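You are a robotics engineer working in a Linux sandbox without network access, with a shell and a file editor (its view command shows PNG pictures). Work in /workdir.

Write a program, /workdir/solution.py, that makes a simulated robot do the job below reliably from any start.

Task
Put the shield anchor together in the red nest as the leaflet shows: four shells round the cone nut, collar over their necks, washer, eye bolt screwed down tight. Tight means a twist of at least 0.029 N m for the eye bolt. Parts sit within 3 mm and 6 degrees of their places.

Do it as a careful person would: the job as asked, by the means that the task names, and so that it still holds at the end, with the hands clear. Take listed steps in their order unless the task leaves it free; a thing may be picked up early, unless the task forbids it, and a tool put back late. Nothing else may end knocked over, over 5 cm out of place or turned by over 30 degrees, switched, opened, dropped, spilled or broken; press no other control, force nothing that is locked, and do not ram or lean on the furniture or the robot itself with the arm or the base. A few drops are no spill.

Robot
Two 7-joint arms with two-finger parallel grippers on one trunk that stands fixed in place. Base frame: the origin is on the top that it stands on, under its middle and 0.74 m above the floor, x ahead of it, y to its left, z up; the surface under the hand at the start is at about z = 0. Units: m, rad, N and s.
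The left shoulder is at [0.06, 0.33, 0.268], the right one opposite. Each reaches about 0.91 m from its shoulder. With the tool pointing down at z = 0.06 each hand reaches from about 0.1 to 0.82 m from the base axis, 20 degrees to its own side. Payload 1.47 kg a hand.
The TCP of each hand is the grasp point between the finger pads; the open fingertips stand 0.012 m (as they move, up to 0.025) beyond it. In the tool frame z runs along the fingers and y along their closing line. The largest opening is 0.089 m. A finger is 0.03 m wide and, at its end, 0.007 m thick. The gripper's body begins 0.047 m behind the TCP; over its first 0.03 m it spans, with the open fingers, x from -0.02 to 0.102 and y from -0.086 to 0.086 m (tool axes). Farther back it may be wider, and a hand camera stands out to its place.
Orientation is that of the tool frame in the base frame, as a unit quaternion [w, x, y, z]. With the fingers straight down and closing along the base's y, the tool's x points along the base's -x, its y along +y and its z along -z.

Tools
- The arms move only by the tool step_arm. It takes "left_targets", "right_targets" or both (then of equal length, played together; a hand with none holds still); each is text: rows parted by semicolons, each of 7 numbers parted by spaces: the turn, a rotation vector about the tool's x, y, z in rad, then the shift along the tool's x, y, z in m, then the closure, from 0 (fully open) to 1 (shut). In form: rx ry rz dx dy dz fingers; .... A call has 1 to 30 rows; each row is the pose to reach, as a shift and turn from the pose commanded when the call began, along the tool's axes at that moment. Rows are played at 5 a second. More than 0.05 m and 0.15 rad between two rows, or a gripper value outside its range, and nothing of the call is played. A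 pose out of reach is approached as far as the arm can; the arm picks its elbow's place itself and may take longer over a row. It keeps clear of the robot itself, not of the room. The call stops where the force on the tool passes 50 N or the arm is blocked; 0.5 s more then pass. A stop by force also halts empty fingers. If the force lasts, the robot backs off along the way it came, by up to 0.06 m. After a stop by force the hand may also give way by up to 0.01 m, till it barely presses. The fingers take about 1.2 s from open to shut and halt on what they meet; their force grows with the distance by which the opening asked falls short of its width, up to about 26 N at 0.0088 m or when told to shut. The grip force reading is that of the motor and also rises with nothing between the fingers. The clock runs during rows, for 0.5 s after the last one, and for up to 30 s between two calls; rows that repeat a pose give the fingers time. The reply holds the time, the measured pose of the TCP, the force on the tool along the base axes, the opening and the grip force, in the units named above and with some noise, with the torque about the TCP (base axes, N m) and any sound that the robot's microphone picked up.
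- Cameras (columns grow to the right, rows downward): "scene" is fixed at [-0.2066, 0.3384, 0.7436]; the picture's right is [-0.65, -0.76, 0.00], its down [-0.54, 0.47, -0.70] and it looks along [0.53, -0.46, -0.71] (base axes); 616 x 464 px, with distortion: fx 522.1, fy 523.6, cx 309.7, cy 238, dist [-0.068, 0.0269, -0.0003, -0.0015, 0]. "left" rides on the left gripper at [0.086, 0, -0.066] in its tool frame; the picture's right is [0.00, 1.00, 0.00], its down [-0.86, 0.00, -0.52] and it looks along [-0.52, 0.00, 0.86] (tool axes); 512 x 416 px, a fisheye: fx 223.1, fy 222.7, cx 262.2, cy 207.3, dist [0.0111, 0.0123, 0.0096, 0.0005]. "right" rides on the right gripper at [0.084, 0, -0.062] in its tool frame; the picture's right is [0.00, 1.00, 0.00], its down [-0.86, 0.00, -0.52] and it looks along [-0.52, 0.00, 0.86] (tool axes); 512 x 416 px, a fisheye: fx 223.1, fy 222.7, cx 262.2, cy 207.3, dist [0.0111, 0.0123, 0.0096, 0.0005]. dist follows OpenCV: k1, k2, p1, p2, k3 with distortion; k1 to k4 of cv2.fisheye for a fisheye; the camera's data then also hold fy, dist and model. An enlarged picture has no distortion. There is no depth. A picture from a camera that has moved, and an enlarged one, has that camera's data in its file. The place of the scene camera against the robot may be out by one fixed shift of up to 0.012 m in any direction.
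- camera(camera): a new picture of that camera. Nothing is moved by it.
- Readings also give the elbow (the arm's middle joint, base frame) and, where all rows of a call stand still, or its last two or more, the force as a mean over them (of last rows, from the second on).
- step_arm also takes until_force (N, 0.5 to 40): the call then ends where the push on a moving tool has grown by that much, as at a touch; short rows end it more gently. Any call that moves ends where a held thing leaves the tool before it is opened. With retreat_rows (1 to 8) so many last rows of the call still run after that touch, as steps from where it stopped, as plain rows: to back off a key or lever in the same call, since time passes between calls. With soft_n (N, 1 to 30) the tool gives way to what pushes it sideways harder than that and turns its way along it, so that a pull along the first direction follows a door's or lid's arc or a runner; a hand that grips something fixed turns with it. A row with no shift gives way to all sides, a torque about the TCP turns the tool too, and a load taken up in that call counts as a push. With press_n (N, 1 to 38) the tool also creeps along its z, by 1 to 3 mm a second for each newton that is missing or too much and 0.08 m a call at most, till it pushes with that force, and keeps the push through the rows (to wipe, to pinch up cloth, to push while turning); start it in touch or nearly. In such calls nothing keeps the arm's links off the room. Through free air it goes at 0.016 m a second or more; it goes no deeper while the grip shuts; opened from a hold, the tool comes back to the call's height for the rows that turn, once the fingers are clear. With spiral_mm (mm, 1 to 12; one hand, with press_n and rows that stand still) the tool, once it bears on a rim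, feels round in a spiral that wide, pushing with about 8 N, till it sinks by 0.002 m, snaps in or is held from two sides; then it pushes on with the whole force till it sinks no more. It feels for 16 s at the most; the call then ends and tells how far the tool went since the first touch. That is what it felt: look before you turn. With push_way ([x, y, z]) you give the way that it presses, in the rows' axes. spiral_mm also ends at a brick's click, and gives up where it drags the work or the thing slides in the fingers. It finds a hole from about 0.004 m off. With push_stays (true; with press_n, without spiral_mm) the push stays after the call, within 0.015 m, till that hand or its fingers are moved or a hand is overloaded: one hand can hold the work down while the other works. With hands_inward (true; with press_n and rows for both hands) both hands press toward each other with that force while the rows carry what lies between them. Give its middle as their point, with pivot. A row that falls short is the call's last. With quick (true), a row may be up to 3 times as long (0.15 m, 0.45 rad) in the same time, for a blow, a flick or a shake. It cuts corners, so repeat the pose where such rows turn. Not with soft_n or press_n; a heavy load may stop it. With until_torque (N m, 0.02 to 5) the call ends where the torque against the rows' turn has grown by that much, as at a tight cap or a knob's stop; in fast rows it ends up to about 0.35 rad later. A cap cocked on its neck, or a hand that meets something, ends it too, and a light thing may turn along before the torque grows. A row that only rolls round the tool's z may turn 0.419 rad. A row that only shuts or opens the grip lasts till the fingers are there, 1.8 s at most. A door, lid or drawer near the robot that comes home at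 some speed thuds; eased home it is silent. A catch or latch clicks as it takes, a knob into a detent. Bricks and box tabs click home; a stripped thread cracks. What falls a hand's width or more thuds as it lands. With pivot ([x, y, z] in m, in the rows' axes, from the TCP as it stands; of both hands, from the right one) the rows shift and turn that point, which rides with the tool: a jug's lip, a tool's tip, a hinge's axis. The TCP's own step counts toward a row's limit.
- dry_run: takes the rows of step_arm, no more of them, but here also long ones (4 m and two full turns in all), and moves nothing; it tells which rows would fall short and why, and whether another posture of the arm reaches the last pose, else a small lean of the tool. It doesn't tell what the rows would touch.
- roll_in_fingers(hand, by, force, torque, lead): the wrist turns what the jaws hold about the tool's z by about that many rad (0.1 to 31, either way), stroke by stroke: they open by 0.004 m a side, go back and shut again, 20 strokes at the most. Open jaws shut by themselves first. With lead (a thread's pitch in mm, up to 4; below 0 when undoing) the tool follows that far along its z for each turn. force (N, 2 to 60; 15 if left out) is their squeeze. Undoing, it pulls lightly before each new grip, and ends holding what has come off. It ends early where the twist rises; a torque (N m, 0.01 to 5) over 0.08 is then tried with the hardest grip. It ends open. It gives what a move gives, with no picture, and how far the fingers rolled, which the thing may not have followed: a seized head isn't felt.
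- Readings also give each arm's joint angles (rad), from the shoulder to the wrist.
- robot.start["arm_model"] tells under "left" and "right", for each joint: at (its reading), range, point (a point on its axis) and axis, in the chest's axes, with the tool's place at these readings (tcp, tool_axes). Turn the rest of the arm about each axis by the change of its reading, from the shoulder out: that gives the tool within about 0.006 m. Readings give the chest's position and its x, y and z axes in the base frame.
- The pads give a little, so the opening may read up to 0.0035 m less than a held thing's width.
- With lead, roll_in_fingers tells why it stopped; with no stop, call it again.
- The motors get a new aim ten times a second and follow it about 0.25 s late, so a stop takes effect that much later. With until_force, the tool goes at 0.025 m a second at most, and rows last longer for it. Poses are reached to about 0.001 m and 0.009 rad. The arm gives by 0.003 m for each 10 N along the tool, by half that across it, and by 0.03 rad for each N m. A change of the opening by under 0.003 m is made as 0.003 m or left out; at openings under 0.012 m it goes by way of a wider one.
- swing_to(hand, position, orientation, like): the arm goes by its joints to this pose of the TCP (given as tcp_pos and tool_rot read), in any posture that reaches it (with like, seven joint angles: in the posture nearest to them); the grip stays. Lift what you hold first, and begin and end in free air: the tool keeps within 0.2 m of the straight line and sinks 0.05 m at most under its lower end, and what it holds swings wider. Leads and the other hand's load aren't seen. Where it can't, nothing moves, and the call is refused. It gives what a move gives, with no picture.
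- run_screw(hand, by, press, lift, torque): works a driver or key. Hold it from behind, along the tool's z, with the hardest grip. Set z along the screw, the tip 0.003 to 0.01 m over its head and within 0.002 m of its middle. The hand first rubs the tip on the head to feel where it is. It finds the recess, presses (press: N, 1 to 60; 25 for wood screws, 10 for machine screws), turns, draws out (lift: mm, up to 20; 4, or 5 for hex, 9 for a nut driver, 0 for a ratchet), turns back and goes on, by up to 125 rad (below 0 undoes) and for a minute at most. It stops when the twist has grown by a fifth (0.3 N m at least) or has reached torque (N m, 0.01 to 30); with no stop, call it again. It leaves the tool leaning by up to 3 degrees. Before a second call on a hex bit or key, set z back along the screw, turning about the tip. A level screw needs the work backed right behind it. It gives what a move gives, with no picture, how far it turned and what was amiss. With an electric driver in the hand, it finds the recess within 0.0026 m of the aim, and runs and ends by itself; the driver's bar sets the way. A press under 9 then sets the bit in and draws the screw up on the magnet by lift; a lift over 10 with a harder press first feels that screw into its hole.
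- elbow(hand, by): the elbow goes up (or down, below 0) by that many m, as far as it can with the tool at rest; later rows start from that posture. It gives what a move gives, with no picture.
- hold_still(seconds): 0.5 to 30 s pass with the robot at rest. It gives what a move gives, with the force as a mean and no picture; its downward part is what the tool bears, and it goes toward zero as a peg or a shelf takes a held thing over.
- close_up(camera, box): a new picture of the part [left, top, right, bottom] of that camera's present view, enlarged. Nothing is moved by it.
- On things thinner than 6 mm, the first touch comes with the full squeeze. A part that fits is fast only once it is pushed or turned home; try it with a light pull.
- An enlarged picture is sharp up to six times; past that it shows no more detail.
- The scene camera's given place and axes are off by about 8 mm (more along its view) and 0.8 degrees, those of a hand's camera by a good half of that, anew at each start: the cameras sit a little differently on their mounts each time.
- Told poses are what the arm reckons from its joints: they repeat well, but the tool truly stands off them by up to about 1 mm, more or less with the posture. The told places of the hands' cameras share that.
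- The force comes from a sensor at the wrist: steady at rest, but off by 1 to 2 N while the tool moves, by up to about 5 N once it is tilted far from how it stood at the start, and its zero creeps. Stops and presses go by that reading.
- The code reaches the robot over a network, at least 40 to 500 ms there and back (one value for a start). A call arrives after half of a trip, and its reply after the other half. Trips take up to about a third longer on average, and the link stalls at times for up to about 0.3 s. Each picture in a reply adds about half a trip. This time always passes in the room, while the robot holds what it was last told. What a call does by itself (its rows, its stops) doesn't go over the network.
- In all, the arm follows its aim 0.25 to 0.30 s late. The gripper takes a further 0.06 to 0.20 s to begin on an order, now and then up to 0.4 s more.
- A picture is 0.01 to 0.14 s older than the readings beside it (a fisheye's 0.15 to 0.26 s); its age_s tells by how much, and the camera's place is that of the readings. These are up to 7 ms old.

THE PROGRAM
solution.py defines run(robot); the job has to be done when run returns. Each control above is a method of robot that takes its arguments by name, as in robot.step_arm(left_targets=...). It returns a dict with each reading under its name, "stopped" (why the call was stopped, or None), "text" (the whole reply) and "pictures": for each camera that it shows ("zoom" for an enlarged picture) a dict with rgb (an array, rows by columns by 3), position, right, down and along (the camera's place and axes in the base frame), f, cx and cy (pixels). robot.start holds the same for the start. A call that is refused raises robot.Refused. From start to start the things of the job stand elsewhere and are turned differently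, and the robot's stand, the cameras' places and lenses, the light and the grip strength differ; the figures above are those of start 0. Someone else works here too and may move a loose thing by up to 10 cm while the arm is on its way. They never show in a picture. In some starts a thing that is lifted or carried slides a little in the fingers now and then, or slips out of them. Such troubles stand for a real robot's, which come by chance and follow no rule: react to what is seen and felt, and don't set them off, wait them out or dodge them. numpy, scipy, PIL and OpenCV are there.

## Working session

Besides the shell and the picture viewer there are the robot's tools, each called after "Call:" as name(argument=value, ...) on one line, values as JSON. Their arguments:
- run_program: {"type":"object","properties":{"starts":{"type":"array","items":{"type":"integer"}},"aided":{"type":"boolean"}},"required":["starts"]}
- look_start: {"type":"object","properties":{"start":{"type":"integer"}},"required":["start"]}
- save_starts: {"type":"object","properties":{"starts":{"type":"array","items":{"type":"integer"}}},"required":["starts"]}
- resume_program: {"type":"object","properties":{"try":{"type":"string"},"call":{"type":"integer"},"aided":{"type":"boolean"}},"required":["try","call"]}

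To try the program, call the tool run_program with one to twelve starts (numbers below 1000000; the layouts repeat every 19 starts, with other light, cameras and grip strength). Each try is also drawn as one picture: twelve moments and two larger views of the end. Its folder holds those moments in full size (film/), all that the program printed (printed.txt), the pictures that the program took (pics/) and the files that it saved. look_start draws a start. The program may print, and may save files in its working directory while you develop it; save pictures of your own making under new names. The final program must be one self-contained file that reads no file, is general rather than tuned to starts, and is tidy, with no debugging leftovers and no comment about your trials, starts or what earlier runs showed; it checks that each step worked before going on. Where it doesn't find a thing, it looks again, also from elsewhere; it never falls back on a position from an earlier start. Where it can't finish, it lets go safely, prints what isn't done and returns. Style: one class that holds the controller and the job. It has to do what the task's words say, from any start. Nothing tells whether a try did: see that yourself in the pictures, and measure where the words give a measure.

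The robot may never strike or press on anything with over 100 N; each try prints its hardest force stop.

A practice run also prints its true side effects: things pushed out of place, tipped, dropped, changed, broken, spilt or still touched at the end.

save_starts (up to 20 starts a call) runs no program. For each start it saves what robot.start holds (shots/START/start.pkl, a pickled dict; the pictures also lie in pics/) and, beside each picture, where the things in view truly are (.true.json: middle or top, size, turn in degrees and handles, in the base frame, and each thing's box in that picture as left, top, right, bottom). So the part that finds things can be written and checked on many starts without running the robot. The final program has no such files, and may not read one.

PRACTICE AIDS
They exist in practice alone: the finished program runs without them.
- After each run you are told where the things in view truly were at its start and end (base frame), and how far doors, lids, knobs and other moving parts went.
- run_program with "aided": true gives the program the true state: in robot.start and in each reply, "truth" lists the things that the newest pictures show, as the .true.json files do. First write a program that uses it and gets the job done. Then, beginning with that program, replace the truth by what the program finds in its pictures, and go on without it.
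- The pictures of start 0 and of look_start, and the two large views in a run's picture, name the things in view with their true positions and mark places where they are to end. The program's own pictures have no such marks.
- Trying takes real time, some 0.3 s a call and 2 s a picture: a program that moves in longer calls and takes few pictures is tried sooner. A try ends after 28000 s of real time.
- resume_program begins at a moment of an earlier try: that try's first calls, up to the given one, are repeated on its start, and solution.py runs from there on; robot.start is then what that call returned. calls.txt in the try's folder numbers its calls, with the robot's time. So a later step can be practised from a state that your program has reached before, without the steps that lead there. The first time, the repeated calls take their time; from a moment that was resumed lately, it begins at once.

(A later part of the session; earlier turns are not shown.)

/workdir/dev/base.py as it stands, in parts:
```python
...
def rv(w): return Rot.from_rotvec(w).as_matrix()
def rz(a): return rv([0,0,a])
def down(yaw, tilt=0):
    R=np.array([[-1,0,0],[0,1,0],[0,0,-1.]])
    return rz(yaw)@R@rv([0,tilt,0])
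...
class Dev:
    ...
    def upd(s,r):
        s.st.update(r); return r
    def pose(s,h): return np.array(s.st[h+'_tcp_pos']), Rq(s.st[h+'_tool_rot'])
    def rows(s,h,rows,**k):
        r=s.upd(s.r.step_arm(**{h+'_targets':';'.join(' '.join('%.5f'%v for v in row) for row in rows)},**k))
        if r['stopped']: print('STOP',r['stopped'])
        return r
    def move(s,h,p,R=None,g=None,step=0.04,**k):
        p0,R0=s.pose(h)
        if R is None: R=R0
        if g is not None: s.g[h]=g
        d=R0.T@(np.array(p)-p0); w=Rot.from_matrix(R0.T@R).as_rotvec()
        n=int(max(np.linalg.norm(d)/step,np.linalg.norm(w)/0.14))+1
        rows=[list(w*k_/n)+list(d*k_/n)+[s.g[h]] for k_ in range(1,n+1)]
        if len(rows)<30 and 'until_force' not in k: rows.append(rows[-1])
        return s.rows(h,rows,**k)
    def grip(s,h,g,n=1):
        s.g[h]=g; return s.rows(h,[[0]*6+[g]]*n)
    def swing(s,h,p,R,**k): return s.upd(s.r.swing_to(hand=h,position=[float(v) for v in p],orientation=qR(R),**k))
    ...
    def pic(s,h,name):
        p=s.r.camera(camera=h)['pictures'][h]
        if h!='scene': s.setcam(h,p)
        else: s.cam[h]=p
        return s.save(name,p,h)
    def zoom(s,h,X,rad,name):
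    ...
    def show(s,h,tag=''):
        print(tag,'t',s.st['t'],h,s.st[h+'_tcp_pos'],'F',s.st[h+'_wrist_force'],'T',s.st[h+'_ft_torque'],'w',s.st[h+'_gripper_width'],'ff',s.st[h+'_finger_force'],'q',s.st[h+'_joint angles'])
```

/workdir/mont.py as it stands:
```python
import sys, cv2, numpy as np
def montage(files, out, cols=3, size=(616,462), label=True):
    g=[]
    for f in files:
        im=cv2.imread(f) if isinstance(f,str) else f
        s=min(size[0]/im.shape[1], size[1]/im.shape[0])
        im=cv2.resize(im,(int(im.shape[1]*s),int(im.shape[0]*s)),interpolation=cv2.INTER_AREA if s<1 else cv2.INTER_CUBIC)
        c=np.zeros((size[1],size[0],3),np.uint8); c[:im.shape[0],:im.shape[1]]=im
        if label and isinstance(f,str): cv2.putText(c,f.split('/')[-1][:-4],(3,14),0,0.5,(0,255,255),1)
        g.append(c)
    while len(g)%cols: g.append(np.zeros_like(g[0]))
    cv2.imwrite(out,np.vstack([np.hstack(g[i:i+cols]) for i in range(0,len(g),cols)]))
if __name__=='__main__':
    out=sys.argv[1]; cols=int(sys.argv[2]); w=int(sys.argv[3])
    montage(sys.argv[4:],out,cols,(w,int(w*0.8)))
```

```bash
cd /workdir; grep -h "^held\|^touch" runs/007_start2/printed.txt | cut -c1-110; tail -3 runs/007_start2/calls.txt
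sed -i 's|n=int(max(np.linalg.norm(d)/step,np.linalg.norm(w)/0.14))+1|n=min(30,int(max(np.linalg.norm(d)/step,np.linalg.norm(w)/0.14))+1)|; s|if r\[.stopped.\]: print(.STOP.,r\[.stopped.\])|if r["stopped"]: print("STOP",r["stopped"][:70])|' dev/base.py
sed -i "s|print(tag,'t',s.st\['t'\],h,s.st\[h+'_tcp_pos'\],'F',s.st\[h+'_wrist_force'\],'T',s.st\[h+'_ft_torque'\],'w',s.st\[h+'_gripper_width'\],'ff',s.st\[h+'_finger_force'\],'q',s.st\[h+'_joint angles'\])|print(tag,'t',s.st['t'],h,s.st[h+'_tcp_pos'],'F',s.st[h+'_wrist_force'],'T',s.st[h+'_ft_torque'],'w',s.st[h+'_gripper_width'])|" dev/base.py
cat > solution.py <<'EOF'
import sys; sys.path.insert(0,'/workdir/dev')
from base import *
def G(w): return 1-w/0.0888
def run(robot):
    d=Dev(robot); h='right'; d.g[h]=1
    print(robot.start.keys())
    d.upd(robot.hold_still(seconds=0.5))
    N=np.array([0.31458,0.0449,0]); ny=np.radians(0.43)
    d.move(h,N+[0,0,0.062],step=0.001,until_force=4); d.show(h,'nut in'); d.zoom(h,N+[0,0,0.04],0.04,'nut_in')
    d.grip(h,G(0.035)); d.move(h,N+[0,0,0.12]); d.zoom(h,N+[0,0,0.04],0.03,'nut_done')
    d.move(h,N+[0,0,0.12],down(-1.57)); d.zoom(h,N+[0,0,0.04],0.03,'nut_done2')
    d.move(h,N+[0,0,0.2])
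    S=np.array([0.284,0.189,0.106]); sy=np.radians(-165.6)
    R=down(sy+np.pi/2)
    d.move(h,S+[0,0,0.06],R,G(0.02)); d.zoom(h,S,0.02,'sh_a'); d.zoom(h,S-[0,0,0.04],0.05,'sh_b')
    d.move(h,S+[0,0,0.016],R);d.move(h,S+[0,0,0.016],R); d.grip(h,1); d.show(h,'shell gripped')
    d.move(h,S+[0,0,0.08],step=0.02); d.show(h,'lifted')
    P,R=d.pose(h); d.zoom(h,P+R@[0,0,0.06],0.055,'held0'); d.zoom(h,P+R@[0,0,0.1],0.025,'held1')
    d.move(h,N+[0,0,0.17]); P,R=d.pose(h);  d.zoom(h,P+R@[0,0,0.06],0.055,'held2'); d.zoom(h,P+R@[0,0,0.1],0.025,'held3')
    X=P+R@[0,0,0.07]
    d.zoom('scene',X,0.06,'held_scene')
    d.move('left',N+[0.0,0.13,0.16],down(np.pi/2+np.pi,-0.0)@np.eye(3)) if 0 else None
EOF
```

```text
touch t 10.4 right [0.2203, 0.0503, 0.0125] F [0.0, 0.5, 0.3] T [-0.03, 0.0, 0.01] w 0.0887 ff 0.1 q [0.798, 0
held t 11.6 right [0.2202, 0.0502, 0.0125] F [0.1, 0.4, 0.1] T [-0.06, 0.01, 0.01] w 0.0887 ff 0.1 q [0.798, 0
touch t 17.9 right [0.2199, 0.0507, 0.0212] F [0.0, -0.1, 0.6] T [0.04, -0.01, 0.0] w 0.06 ff 0.3 q [0.78, 0.2
held t 19.1 right [0.2199, 0.0507, 0.0212] F [-0.2, 0.1, 0.3] T [0.01, -0.04, 0.01] w 0.06 ff 0.3 q [0.78, 0.2
touch t 24.4 right [0.2206, 0.0504, 0.0248] F [-0.2, 0.4, 0.0] T [-0.09, 0.0, 0.01] w 0.0348 ff 0.0 q [0.77, 0
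held t 25.6 right [0.2206, 0.0504, 0.0248] F [0.0, 0.5, -0.2] T [-0.09, 0.0, 0.01] w 0.0348 ff 0.0 q [0.77, 0.
touch t 30.6 right [0.2203, 0.05, 0.0256] F [0.0, 0.0, 0.5] T [-0.03, 0.02, 0.01] w 0.0199 ff 0.2 q [0.763, 0.
held t 32.0 right [0.2203, 0.05, 0.0256] F [0.1, -0.1, 0.4] T [0.0, 0.02, 0.0] w 0.0199 ff 0.0 q [0.763, 0.232
touch t 37.2 right [0.22, 0.0503, 0.0252] F [0.3, 0.4, 0.4] T [-0.05, 0.03, 0.0] w 0.0061 ff 0.1 q [0.761, 0.2
held t 38.4 right [0.2199, 0.0502, 0.0252] F [0.1, 0.2, 0.1] T [-0.03, 0.01, 0.0] w 0.0061 ff 0.1 q [0.761, 0.
34 48.9 s step_arm
35 50.0 s step_arm
36 50.2 s close_up
```

Call:
resume_program(try="007_start2", call=36)

```text
start 2: the program ran to its end; ended at 80 s after 24 calls; force stops 0; side effects: shield shell is still touched; picture: runs/008_start2/film.png
truly, at the start (base frame, m): cone nut middle [0.393, 0.089, 0.018], turned -50.0 degrees; shield shell middle [0.269, 0.251, 0.06], turned -166.0 degrees; shield shell middle [0.284, 0.189, 0.06], turned -166.0 degrees; shield shell middle [0.334, 0.268, 0.06], turned -166.0 degrees; shield shell middle [0.35, 0.206, 0.06], turned -166.0 degrees; shield collar middle [0.22, -0.043, 0.006], turned -31.0 degrees; thick washer middle [0.358, -0.139, 0.025], turned -83.0 degrees; eye bolt middle [0.421, -0.2, 0.017], turned -73.0 degrees; shield anchor leaflet middle [0.618, -0.03, 0.133], turned -91.0 degrees; eye bolt holder middle [0.39, -0.101, 0.029], turned -83.0 degrees; shell holder middle [0.309, 0.228, 0.019], turned -76.0 degrees
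truly, at the end (base frame, m): cone nut middle [0.315, 0.045, 0.03], turned -48.0 degrees; shield shell middle [0.268, 0.251, 0.06], turned -166.0 degrees; shield shell middle [0.315, 0.045, 0.107], turned -166.0 degrees; shield shell middle [0.334, 0.268, 0.06], turned -166.0 degrees; shield shell middle [0.35, 0.206, 0.06], turned -166.0 degrees; shield collar middle [0.22, -0.043, 0.006], turned -31.0 degrees; thick washer middle [0.358, -0.139, 0.025], turned -83.0 degrees; eye bolt middle [0.421, -0.2, 0.017], turned -73.0 degrees; eye bolt holder middle [0.39, -0.101, 0.029], turned -83.0 degrees; shell holder middle [0.309, 0.228, 0.019], turned -76.0 degrees; shield anchor leaflet middle [0.618, -0.03, 0.133], turned -91.0 degrees
dict_keys(['stopped', 'text', 't', 'left_tcp_pos', 'left_tool_rot', 'left_wrist_force', 'left_ft_torque', 'left_gripper_width', 'left_finger_force', 'left_joint angles', 'left_elbow', 'right_tcp_pos', 'right_tool_rot', 'right_wrist_force', 'right_ft_torque', 'right_gripper_width', 'right_finger_force', 'right_joint angles', 'right_elbow', 'chest position', 'chest axes', '3.64 times; it has an f, cx and cy of its own', 'pictures', 'arm_model'])
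STOP stopped in row 30 (right hand): the force on the tool changed by as mu
nut in t 58.6 right [0.3148, 0.0454, 0.0623] F [0.2, -0.1, 0.2] T [-0.01, 0.06, 0.0] w 0.0192
shell gripped t 74.2 right [0.2849, 0.1884, 0.1226] F [0.3, 0.3, 0.1] T [-0.06, 0.05, 0.0] w 0.0047
lifted t 75.9 right [0.2838, 0.1891, 0.186] F [0.4, 0.1, -0.6] T [-0.03, 0.07, 0.0] w 0.0047
```

```bash
cd /workdir/runs/008_start2; python3 /workdir/mont.py /workdir/v/a.png 5 390 nut_in.png nut_done.png nut_done2.png sh_a.png sh_b.png held?.png held_scene.png
```

```text
(no output)
```

View /workdir/v/a.png

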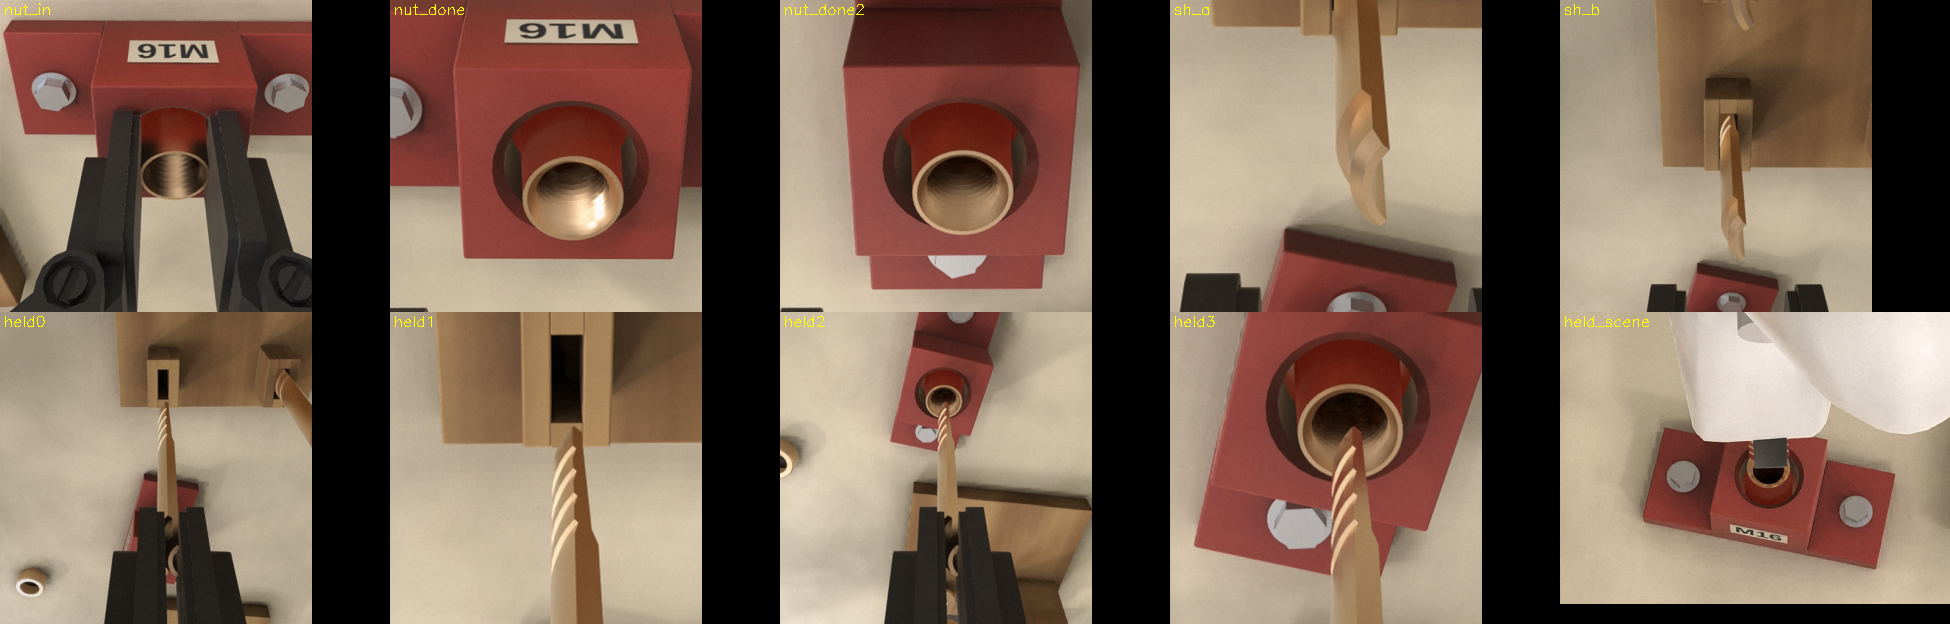

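```bash
cd /workdir; tail -2 runs/008_start2/calls.txt; cat > solution.py <<'EOF'
import sys; sys.path.insert(0,'/workdir/dev')
from base import *
def G(w): return 1-w/0.0888
def run(robot):
    d=Dev(robot); h='right'; d.g[h]=1
    d.upd(robot.hold_still(seconds=0.5))
    d.move(h,[0.3,0.0,0.3]); P,R=d.pose(h)
    X=P+R@[0,0,0.075]
    for k,(yaw,tilt) in enumerate([(-1.3,0),]):
        pass
    # left camera looks along -y, from the side
    for k,az in enumerate([-np.pi/2+0.25,-np.pi/2-0.7]):
        Rl=down(az+2*np.pi if 0 else az,-0.9)
        try:
            c=np.array([0.086,0,-0.066]); a=Rl@[-0.52,0,0.86]
            d.swing('left',X-0.2*a-Rl@c,Rl); d.show('left'); print(d.st['left_joint angles'])
            d.pic('left',f'side{k}'); d.zoom('left',X,0.06,f'sideA{k}'); d.zoom('left',X+[0,0,-0.02],0.03,f'sideB{k}')
        except robot.Refused as e: print(e)
    # small moves
    P0,R0=d.pose(h); cmd=np.zeros(6)
    rng=np.random.default_rng(0)
    for k in range(24):
        if k<6: dlt=np.zeros(6)
        elif k<12: dlt=np.array([0,0,0,0.0003,0,0])
        elif k<16: dlt=np.array([0,0,0,0,-0.0003,0])
        elif k<20: dlt=np.array([0.002,0,0,0,0,0])
        else: dlt=np.r_[0,0,0,rng.normal(size=3)*0.01]
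        cmd+=dlt; d.rows(h,[list(dlt)+[1]]); P,R=d.pose(h)
        print(k,'cmd',cmd*1000,'err',np.r_[Rot.from_matrix(R0.T@R).as_rotvec(),R0.T@(P-P0)]*1000-cmd*1000, d.st['t'])
EOF
```

```text
59 79.1 s camera
60 79.5 s close_up
```

Call:
resume_program(try="008_start2", call=60)

```text
start 2: the program ran to its end; ended at 116 s after 34 calls; force stops 0; side effects: shield shell is still touched; picture: runs/009_start2/film.png
truly, at the start (base frame, m): cone nut middle [0.393, 0.089, 0.018], turned -50.0 degrees; shield shell middle [0.269, 0.251, 0.06], turned -166.0 degrees; shield shell middle [0.284, 0.189, 0.06], turned -166.0 degrees; shield shell middle [0.334, 0.268, 0.06], turned -166.0 degrees; shield shell middle [0.35, 0.206, 0.06], turned -166.0 degrees; shield collar middle [0.22, -0.043, 0.006], turned -31.0 degrees; thick washer middle [0.358, -0.139, 0.025], turned -83.0 degrees; eye bolt middle [0.421, -0.2, 0.017], turned -73.0 degrees; shield anchor leaflet middle [0.618, -0.03, 0.133], turned -91.0 degrees; eye bolt holder middle [0.39, -0.101, 0.029], turned -83.0 degrees; shell holder middle [0.309, 0.228, 0.019], turned -76.0 degrees
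truly, at the end (base frame, m): cone nut middle [0.315, 0.045, 0.03], turned -48.0 degrees; shield shell middle [0.268, 0.251, 0.06], turned -166.0 degrees; shield shell middle [0.295, 0.003, 0.234], turned -166.0 degrees; shield shell middle [0.334, 0.268, 0.06], turned -166.0 degrees; shield shell middle [0.35, 0.206, 0.06], turned -166.0 degrees; shield collar middle [0.22, -0.043, 0.006], turned -31.0 degrees; thick washer middle [0.358, -0.139, 0.025], turned -83.0 degrees; eye bolt middle [0.421, -0.2, 0.017], turned -73.0 degrees; shell holder middle [0.309, 0.228, 0.019], turned -76.0 degrees; eye bolt holder middle [0.39, -0.101, 0.029], turned -83.0 degrees; shield anchor leaflet middle [0.618, -0.03, 0.133], turned -91.0 degrees
 t 89.2 left [0.2775, 0.0903, 0.2767] F [0.0, -0.8, -0.4] T [0.02, -0.01, 0.03] w 0.0887
[0.981, -1.215, -0.457, 3.051, 0.18, 0.52, 2.335]
 t 92.7 left [0.3612, 0.071, 0.2768] F [-0.3, -0.1, -0.2] T [-0.02, -0.02, 0.03] w 0.0887
[0.443, -0.056, -0.182, 2.128, 0.775, 1.562, 0.918]
0 cmd [0. 0. 0. 0. 0. 0.] err [0. 0. 0. 0. 0. 0.] 94.5
1 cmd [0. 0. 0. 0. 0. 0.] err [0. 0. 0. 0. 0. 0.] 95.5
2 cmd [0. 0. 0. 0. 0. 0.] err [0. 0. 0. 0. 0. 0.] 96.4
3 cmd [0. 0. 0. 0. 0. 0.] err [0. 0. 0. 0. 0. 0.] 97.3
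4 cmd [0. 0. 0. 0. 0. 0.] err [0. 0. 0. 0. 0. 0.] 98.3
5 cmd [0. 0. 0. 0. 0. 0.] err [0. 0. 0. 0. 0. 0.] 99.2
6 cmd [0.  0.  0.  0.3 0.  0. ] err [ 0.   0.   0.  -0.3  0.   0. ] 100.2
7 cmd [0.  0.  0.  0.6 0.  0. ] err [-0.002   0.002  -2.8064  0.5161  0.0712  0.1983] 101.1
8 cmd [0.  0.  0.  0.9 0.  0. ] err [0.     0.     0.     0.119  0.0471 0.1985] 102.0
9 cmd [0.  0.  0.  1.2 0.  0. ] err [ 0.      0.      0.     -0.181   0.0471  0.1985] 102.9
10 cmd [0.  0.  0.  1.5 0.  0. ] err [-0.002   0.002  -2.8064  0.3419  0.0474 -0.9028] 103.9
11 cmd [0.  0.  0.  1.8 0.  0. ] err [ 0.      0.      0.     -0.0545  0.0228 -0.5027] 104.8
12 cmd [ 0.   0.   0.   1.8 -0.3  0. ] err [ 0.      0.      0.     -0.0545  0.3228 -0.5027] 105.7
13 cmd [ 0.   0.   0.   1.8 -0.6  0. ] err [-0.002   0.002  -2.8064 -0.1041 -0.4202 -0.4039] 106.7
14 cmd [ 0.   0.   0.   1.8 -0.9  0. ] err [ 0.      0.      0.     -0.1282 -0.0231 -0.4038] 107.6
15 cmd [ 0.   0.   0.   1.8 -1.2  0. ] err [ 0.      0.      0.     -0.1282  0.2769 -0.4038] 108.5
16 cmd [ 2.   0.   0.   1.8 -1.2  0. ] err [-2.      0.      0.     -0.1282  0.2769 -0.4038] 109.5
17 cmd [ 4.   0.   0.   1.8 -1.2  0. ] err [ 3.1891 -0.5438 -0.006  -0.1763  0.4708 -0.3035] 110.5
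18 cmd [ 6.   0.   0.   1.8 -1.2  0. ] err [ 1.1859 -0.5417 -2.8124 -0.1522  0.3738 -0.3036] 111.4
19 cmd [ 8.   0.   0.   1.8 -1.2  0. ] err [-0.8109 -0.5438 -0.006  -0.1522  0.3738 -0.3036] 112.3
20 cmd [ 8.      0.      0.      3.0573 -2.521   6.4042] err [-0.8109 -0.5438 -0.006   0.0055 -0.2311 -0.0124] 113.3
21 cmd [ 8.      0.      0.      4.1063 -7.8777 10.0202] err [-0.8141 -0.5417 -2.8124  0.2163  0.0758 -0.7366] 114.2
22 cmd [ 8.      0.      0.     17.1463  1.5931  2.9828] err [ 0.4238  1.0322 -1.5823  0.1283 -0.5986  0.0912] 115.2
23 cmd [ 8.      0.      0.      4.4921 -4.6397  3.3961] err [ 0.4206  1.0316 -0.006  -0.1746  0.1433  0.1916] 116.2
```

```bash
cd /workdir/runs/009_start2; python3 /workdir/mont.py /workdir/v/a.png 3 620 side0.png sideA0.png sideB0.png side1.png sideA1.png sideB1.png
```

```text
(no output)
```

View /workdir/v/a.png

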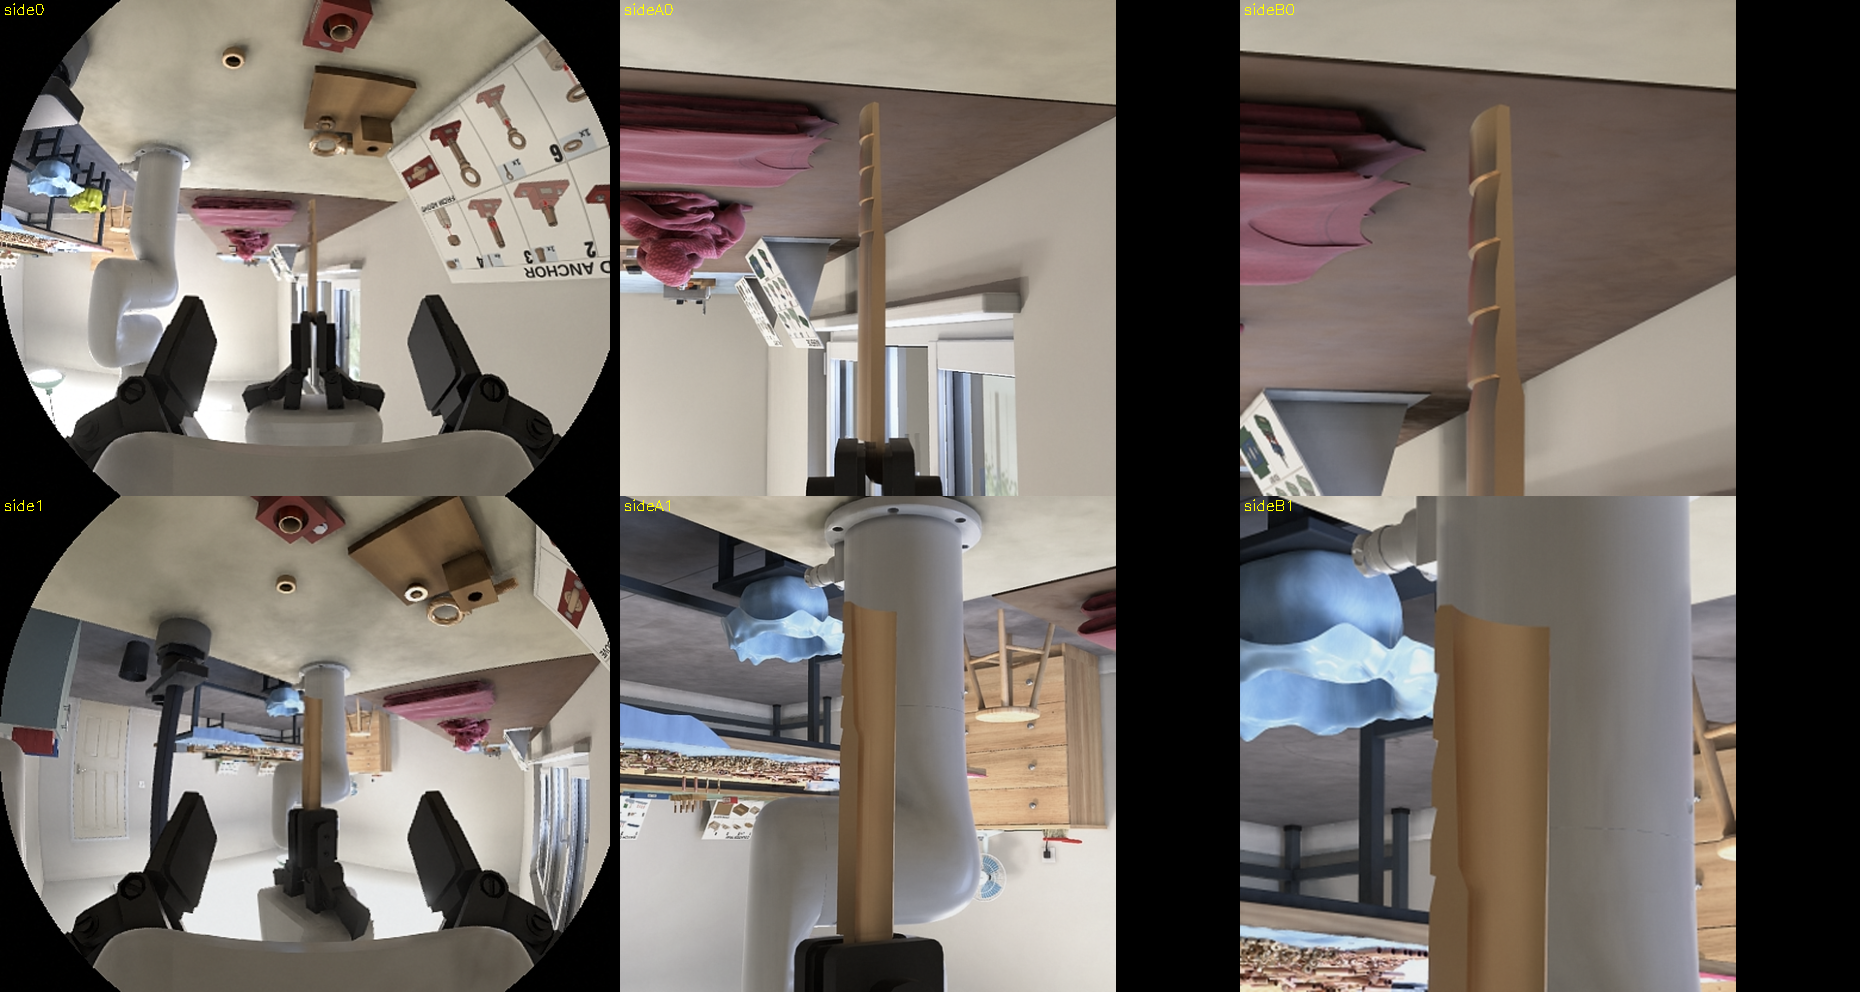

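```bash
cd /workdir; cat >> dev/base.py <<'EOF'
def G(w): return 1-w/0.0888
def yaw_of(R): return np.arctan2(-R[1,0],-R[0,0])
def turn(d,h,p,yaw,lo):
    """go to p, yaw; turning within [lo, lo+2pi]"""
    P,R=d.pose(h); y0=(yaw_of(R)-lo)%(2*np.pi)+lo; y1=(yaw-lo)%(2*np.pi)+lo
    n=int(abs(y1-y0)/3.0)+1
    for k in range(1,n+1): d.move(h,P+(np.array(p)-P)*k/n,down(y0+(y1-y0)*k/n))
def settle(d,h,p,R=None,tol=0.0003):
    for k in range(4):
        P,R0=d.pose(h)
        if R is None: R=R0
        e=np.array(p)-P
        if np.linalg.norm(e[:2])<tol and abs(e[2])<0.0006: break
        d.move(h,P+0.7*e,R0@rv(0.7*Rot.from_matrix(R0.T@R).as_rotvec()))
    print('settle',k,(np.array(p)-d.pose(h)[0])*1000)
EOF
cat > solution.py <<'EOF'
import sys; sys.path.insert(0,'/workdir/dev')
from base import *
def run(robot):
    d=Dev(robot); h='right'; d.g[h]=1; lo=-5.45
    d.upd(robot.hold_still(seconds=0.5))
    N=np.array([0.31458,0.0449,0]); ny=np.radians(0.43); sy=np.radians(-165.6)
    HC=np.array([0.3095,0.2284,0.106])
    slots=[None]+[HC+rz(sy)@[a*0.034,b*0.032,0] for a,b in [(-1,1),(1,-1),(-1,-1)]]
    print(slots)
    for k,c in enumerate([np.pi,0,np.pi/2,-np.pi/2]):
        if k:
            S=slots[k]+rz(sy)@[-0.001,0,0]; d.grip(h,G(0.02))
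            turn(d,h,S+[0,0,0.07],sy+np.pi/2,lo); R=down(sy+np.pi/2)
            d.zoom(h,S,0.02,f'sh_a{k}')
            d.move(h,S+[0,0,0.0166],R); settle(d,h,S+[0,0,0.0166],R); d.grip(h,1); d.show(h,'gripped')
            d.move(h,S+[0,0,0.08],step=0.02)
        c=c+ny; X=N+rz(c)@[0.00868,0,0]; R=down(c+np.pi/2)
        turn(d,h,X+[0,0,0.235 if k else 0.17],c+np.pi/2,lo) if k==0 else (d.move(h,d.pose(h)[0]*[1,1,0]+[0,0,0.235]),turn(d,h,X+[0,0,0.235],c+np.pi/2,lo))
        if k:
            X1=X+rz(c)@[0.012,0,0]; d.move(h,X1+[0,0,0.235],R); d.move(h,X1+[0,0,0.162],R)
        d.move(h,X+[0,0,0.162],R); settle(d,h,X+[0,0,0.162],R); d.zoom(h,N+[0,0,0.05],0.03,f'over{k}')
        d.move(h,X+[0,0,0.1262 if k==0 else 0.1362],step=0.0015,until_force=3); d.show(h,'in'); d.zoom(h,N+[0,0,0.07],0.05,f'in{k}')
        d.grip(h,G(0.0125)); d.move(h,X+[0,0,0.165]); d.zoom(h,N+[0,0,0.07],0.05,f'done{k}'); d.zoom(h,N+[0,0,0.105],0.02,f'top{k}')
        d.move(h,X+[0,0,0.2])
EOF
```

```text
(no output)
```

Call:
resume_program(try="008_start2", call=60)

```text
start 2: the program ran to its end; ended at 193 s after 83 calls; force stops 0; side effects: none; picture: runs/010_start2/film.png
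truly, at the start (base frame, m): cone nut middle [0.393, 0.089, 0.018], turned -50.0 degrees; shield shell middle [0.269, 0.251, 0.06], turned -166.0 degrees; shield shell middle [0.284, 0.189, 0.06], turned -166.0 degrees; shield shell middle [0.334, 0.268, 0.06], turned -166.0 degrees; shield shell middle [0.35, 0.206, 0.06], turned -166.0 degrees; shield collar middle [0.22, -0.043, 0.006], turned -31.0 degrees; thick washer middle [0.358, -0.139, 0.025], turned -83.0 degrees; eye bolt middle [0.421, -0.2, 0.017], turned -73.0 degrees; shield anchor leaflet middle [0.618, -0.03, 0.133], turned -91.0 degrees; eye bolt holder middle [0.39, -0.101, 0.029], turned -83.0 degrees; shell holder middle [0.309, 0.228, 0.019], turned -76.0 degrees
truly, at the end (base frame, m): cone nut middle [0.315, 0.045, 0.03], turned -48.0 degrees; shield shell middle [0.315, 0.055, 0.063], turned 92.0 degrees; shield shell middle [0.305, 0.045, 0.063], turned -179.0 degrees; shield shell middle [0.315, 0.036, 0.063], turned -90.0 degrees; shield shell middle [0.325, 0.045, 0.063], turned -2.0 degrees; shield collar middle [0.22, -0.043, 0.006], turned -31.0 degrees; thick washer middle [0.358, -0.139, 0.025], turned -83.0 degrees; eye bolt middle [0.421, -0.2, 0.017], turned -73.0 degrees; eye bolt holder middle [0.39, -0.101, 0.029], turned -83.0 degrees; shell holder middle [0.309, 0.228, 0.019], turned -76.0 degrees; shield anchor leaflet middle [0.618, -0.03, 0.133], turned -91.0 degrees
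[None, array([0.3504, 0.2059, 0.106 ]), array([0.2686, 0.2509, 0.106 ]), array([0.3345, 0.2679, 0.106 ])]
settle 2 [-0.0998  0.2349 -0.2   ]
STOP stopped in row 20 (right hand): the force on the tool changed by as mu
in t 90.9 right [0.3061, 0.0452, 0.1365] F [0.3, 0.1, -0.4] T [-0.03, 0.05, -0.01] w 0.0047
settle 3 [ 0.3585  0.3095 -0.3   ]
gripped t 106.5 right [0.3511, 0.2058, 0.1228] F [0.2, 0.1, -0.2] T [-0.02, 0.05, 0.0] w 0.0047
settle 3 [-0.3402 -0.4349  0.7   ]
in t 129.4 right [0.3233, 0.0448, 0.1363] F [0.8, 0.1, -0.3] T [-0.01, 0.06, 0.0] w 0.0047
settle 0 [-0.0213 -0.2121  0.    ]
gripped t 145.1 right [0.2697, 0.2513, 0.1226] F [0.3, 0.0, -0.1] T [0.0, 0.05, 0.0] w 0.0047
settle 0 [-0.0851 -0.2202 -0.6   ]
in t 160.3 right [0.3149, 0.0541, 0.1361] F [0.4, 0.2, -0.1] T [0.0, 0.04, 0.0] w 0.0047
settle 1 [-0.0577 -0.1012  0.    ]
gripped t 173.6 right [0.3355, 0.2685, 0.1227] F [0.4, 0.2, -0.2] T [-0.02, 0.07, 0.0] w 0.0047
settle 1 [-0.0549 -0.2798  0.5   ]
in t 188.8 right [0.3139, 0.0358, 0.1364] F [0.5, 0.1, -0.4] T [0.0, 0.03, 0.0] w 0.0047
```

```bash
cd /workdir/runs/010_start2; tail -2 calls.txt; python3 /workdir/mont.py /workdir/v/a.png 4 460 over?.png done?.png top?.png
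```

```text
142 191.9 s close_up
143 193.2 s step_arm
```

View /workdir/v/a.png

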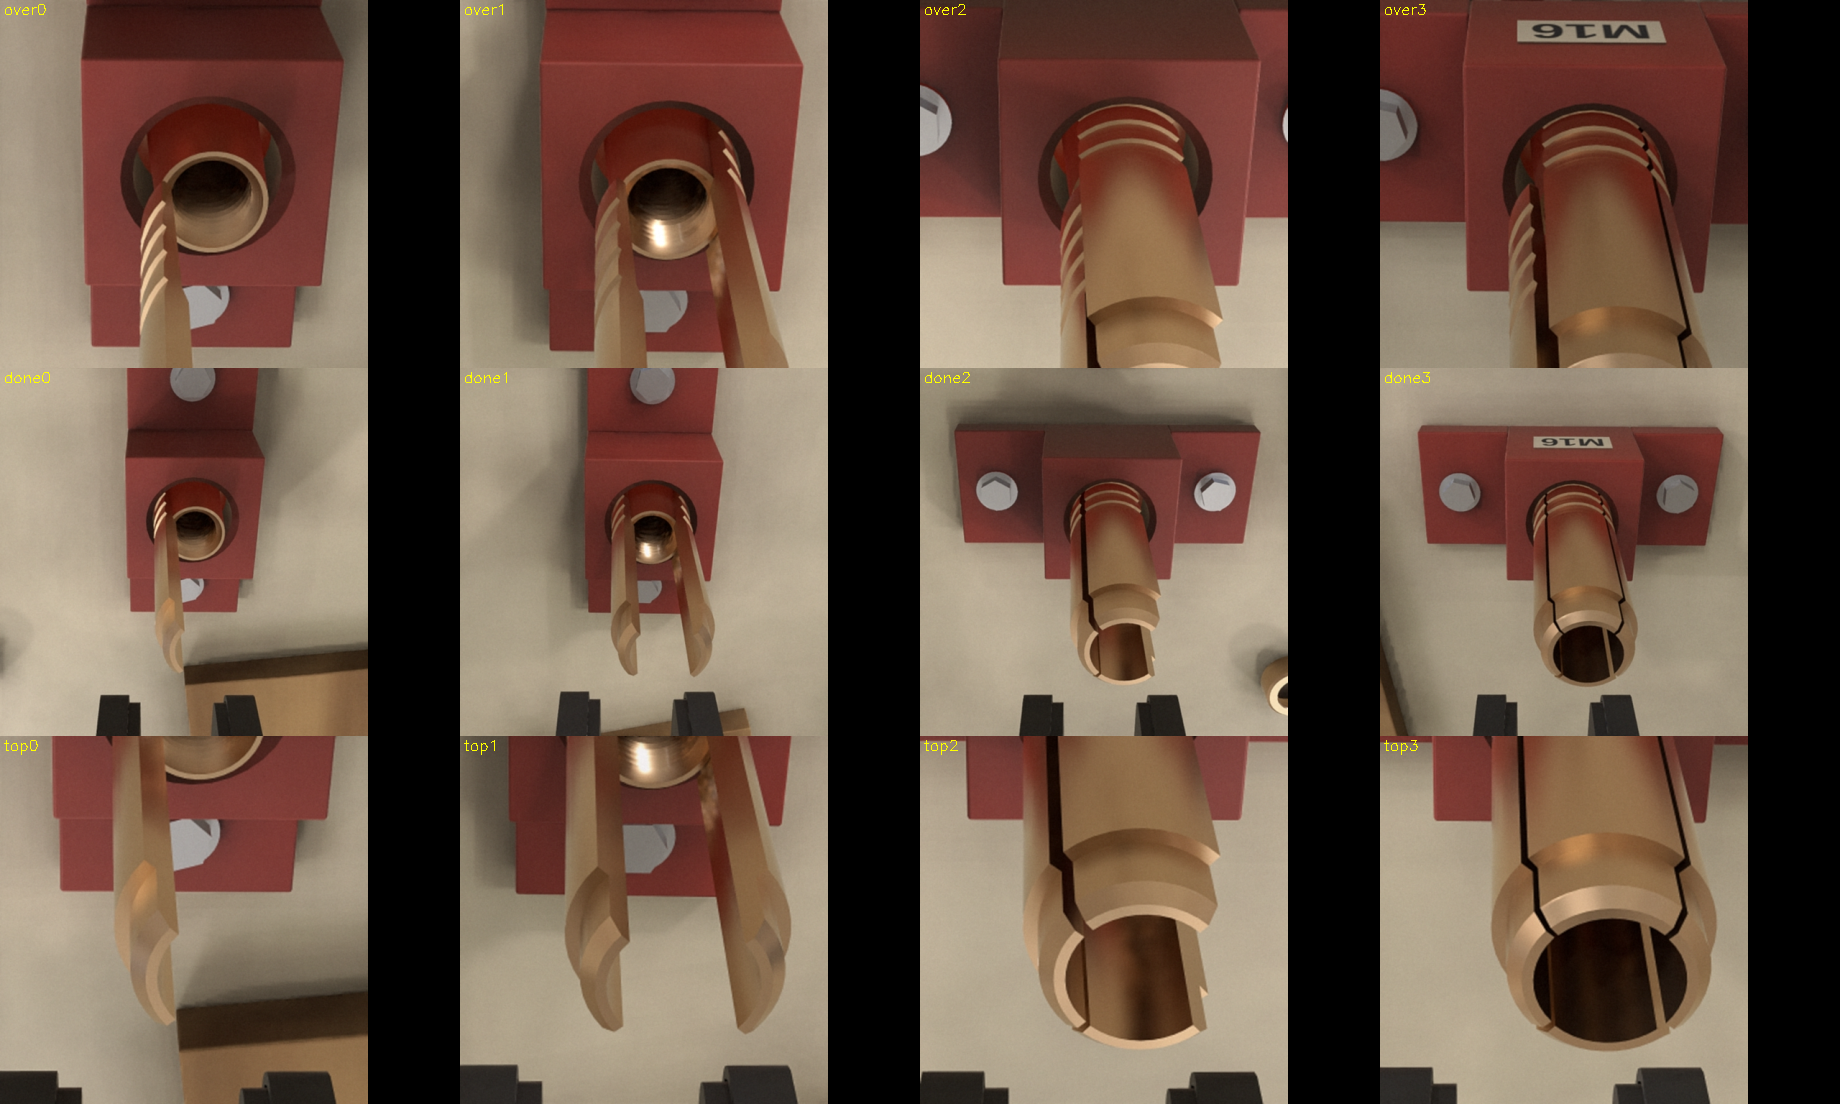

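```bash
cd /workdir; cat > solution.py <<'EOF'
import sys; sys.path.insert(0,'/workdir/dev')
from base import *
def run(robot):
    d=Dev(robot); h='right'; d.g[h]=G(0.045); lo=-5.45
    d.upd(robot.hold_still(seconds=0.5))
    N=np.array([0.31458,0.0449,0]); ny=np.radians(0.43)
    C=np.array([0.2193,-0.0426,0]); R=down(0)
    turn(d,h,C+[0,0,0.2],0,lo); d.move(h,C+[0,0,0.06],R); d.move(h,C+[0,0,0.029],R); settle(d,h,C+[0,0,0.029],R); d.grip(h,1); d.show(h,'collar')
    d.move(h,C+[0,0,0.16],R); d.move(h,N+[0,0,0.16],R); d.move(h,N+[0,0,0.143],R); settle(d,h,N+[0,0,0.143],R); d.zoom(h,N+[0,0,0.115],0.03,'c_over')
    d.move(h,N+[0,0,0.126],step=0.001,until_force=4); d.show(h,'collar on'); d.zoom(h,N+[0,0,0.105],0.03,'c_on')
    d.grip(h,G(0.045)); d.move(h,N+[0,0,0.17],R); d.zoom(h,N+[0,0,0.105],0.025,'c_done')
    W=np.array([0.3578,-0.139,0])
    d.move(h,W+[0,0,0.17],R); d.move(h,W+[0,0,0.08],R); d.move(h,W+[0,0,0.0455],R); settle(d,h,W+[0,0,0.0455],R); d.grip(h,1); d.show(h,'washer')
    d.move(h,W+[0,0,0.06],R,step=0.01);d.move(h,W+[0,0,0.16],R); d.move(h,N+[0,0,0.16],R); d.move(h,N+[0,0,0.141],R); settle(d,h,N+[0,0,0.141],R); d.zoom(h,N+[0,0,0.115],0.03,'w_over')
    d.move(h,N+[0,0,0.130],step=0.001,until_force=2); d.show(h,'washer on'); d.zoom(h,N+[0,0,0.11],0.03,'w_on')
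    d.grip(h,G(0.045)); d.move(h,N+[0,0,0.175],R); d.zoom(h,N+[0,0,0.11],0.025,'w_done')
    d.move(h,[0.25,-0.1,0.3],R); d.move(h,[0.2,-0.45,0.3],down(-1.0))
    h='left'; lo=-0.8
    B=np.array([0.4338,-0.1956,0]); R=down(np.radians(17.1))
    d.move(h,[0.35,0.2,0.3],R,G(0.028)); d.move(h,B+[0,0,0.25],R); d.move(h,B+[0,0,0.1],R); d.zoom(h,B,0.085,'b_a')
    d.move(h,B+[0,0,0.032],R,step=0.004,until_force=5); d.show(h,'at bolt'); d.zoom(h,B,0.06,'b_b'); d.grip(h,1); d.show(h,'bolt')
    d.move(h,B+[0,0,0.1],R,step=0.02); d.show(h,'bolt up'); P,R=d.pose(h); d.zoom(h,P+R@[0.02,0,0.015],0.085,'b_c')
    d.move(h,B+[0,0,0.27],R)
    H=np.array([0.33,-0.08,0.27]); az=np.arctan2(H[1]-0.33,H[0]-0.06)
    turn(d,h,H,az+np.pi,lo); d.show(h); print(d.st['left_joint angles'])
    R=down(az+np.pi,np.pi/2); d.move(h,H,R); d.show(h,'level'); print(d.st['left_joint angles'], d.pose(h)[1]); P,R=d.pose(h); d.zoom(h,P+R@[0.02,0,0.015],0.085,'b_d'); d.pic('scene','scene_h')
EOF
```

```text
(no output)
```

Call:
resume_program(try="010_start2", call=143)

```text
start 2: the program ran to its end; ended at 276 s after 56 calls; force stops 0; side effects: shield eye is still touched; picture: runs/011_start2/film.png
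truly, at the start (base frame, m): cone nut middle [0.393, 0.089, 0.018], turned -50.0 degrees; shield shell middle [0.269, 0.251, 0.06], turned -166.0 degrees; shield shell middle [0.284, 0.189, 0.06], turned -166.0 degrees; shield shell middle [0.334, 0.268, 0.06], turned -166.0 degrees; shield shell middle [0.35, 0.206, 0.06], turned -166.0 degrees; shield collar middle [0.22, -0.043, 0.006], turned -31.0 degrees; thick washer middle [0.358, -0.139, 0.025], turned -83.0 degrees; eye bolt middle [0.421, -0.2, 0.017], turned -73.0 degrees; shield anchor leaflet middle [0.618, -0.03, 0.133], turned -91.0 degrees; eye bolt holder middle [0.39, -0.101, 0.029], turned -83.0 degrees; shell holder middle [0.309, 0.228, 0.019], turned -76.0 degrees
truly, at the end (base frame, m): shield shell middle [0.305, 0.045, 0.063], turned -179.0 degrees; shield shell middle [0.315, 0.036, 0.063], turned -90.0 degrees; shield shell middle [0.325, 0.045, 0.063], turned -2.0 degrees; eye bolt middle [0.337, -0.091, 0.282], turned 45.0 degrees; eye bolt holder middle [0.39, -0.101, 0.029], turned -83.0 degrees; shield anchor leaflet middle [0.618, -0.03, 0.133], turned -91.0 degrees; folded red t-shirt middle [0.259, -0.742, 0.029], turned -89.0 degrees; shell holder middle [0.309, 0.228, 0.019], turned -76.0 degrees; folded red t-shirt middle [0.266, -0.739, 0.009], turned -91.0 degrees
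settle 3 [0.6 0.  0.3]
collar t 205.1 right [0.2188, -0.0426, 0.0288] F [0.3, 0.4, 0.3] T [-0.05, 0.04, 0.01] w 0.0264
settle 2 [-0.22  0.1  -0.2 ]
STOP stopped in row 18 (right hand): the force on the tool changed by as mu
collar on t 217.3 right [0.314, 0.0462, 0.1279] F [0.1, -0.2, 0.6] T [0.02, 0.04, -0.01] w 0.0264
settle 3 [-0.3 -0.5 -0.3]
washer t 231.3 right [0.3581, -0.1384, 0.0458] F [-0.1, 0.1, 0.3] T [-0.01, -0.01, 0.0] w 0.0296
settle 0 [-0.12  0.    0.2 ]
STOP stopped in row 11 (right hand): the force on the tool changed by as mu
washer on t 240.6 right [0.3146, 0.0448, 0.1336] F [-0.4, -0.1, 0.5] T [0.01, -0.04, 0.0] w 0.0296
at bolt t 261.3 left [0.4336, -0.196, 0.0322] F [0.0, -0.5, 0.6] T [0.08, 0.01, 0.0] w 0.0279
bolt t 263.1 left [0.4336, -0.196, 0.0321] F [0.3, -0.5, 0.2] T [0.09, 0.03, 0.01] w 0.0148
bolt up t 264.9 left [0.4338, -0.1954, 0.1005] F [0.1, -0.7, -3.3] T [0.12, -0.04, 0.0] w 0.0148
 t 270.9 left [0.3299, -0.0804, 0.2703] F [0.1, -0.7, -3.5] T [0.17, 0.06, 0.01] w 0.0148
[2.026, 0.108, -1.084, 1.855, 0.101, 1.244, -0.079]
level t 275.0 left [0.3304, -0.0789, 0.2703] F [0.1, -1.8, -4.6] T [-0.11, -0.08, 0.15] w 0.0148
[0.567, 0.354, 0.449, 2.749, 0.009, -1.504, -0.148] [[ 0.0001 -0.8311  0.5561]
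 [ 0.0032 -0.5561 -0.8311]
 [ 1.      0.0018  0.0026]]
```

```bash
cd /workdir/runs/011_start2; tail -2 calls.txt; python3 /workdir/mont.py /workdir/v/a.png 4 460 c_over.png c_on.png c_done.png w_over.png w_on.png w_done.png b_?.png scene_h.png
```

```text
198 275.2 s close_up
199 275.5 s camera
```

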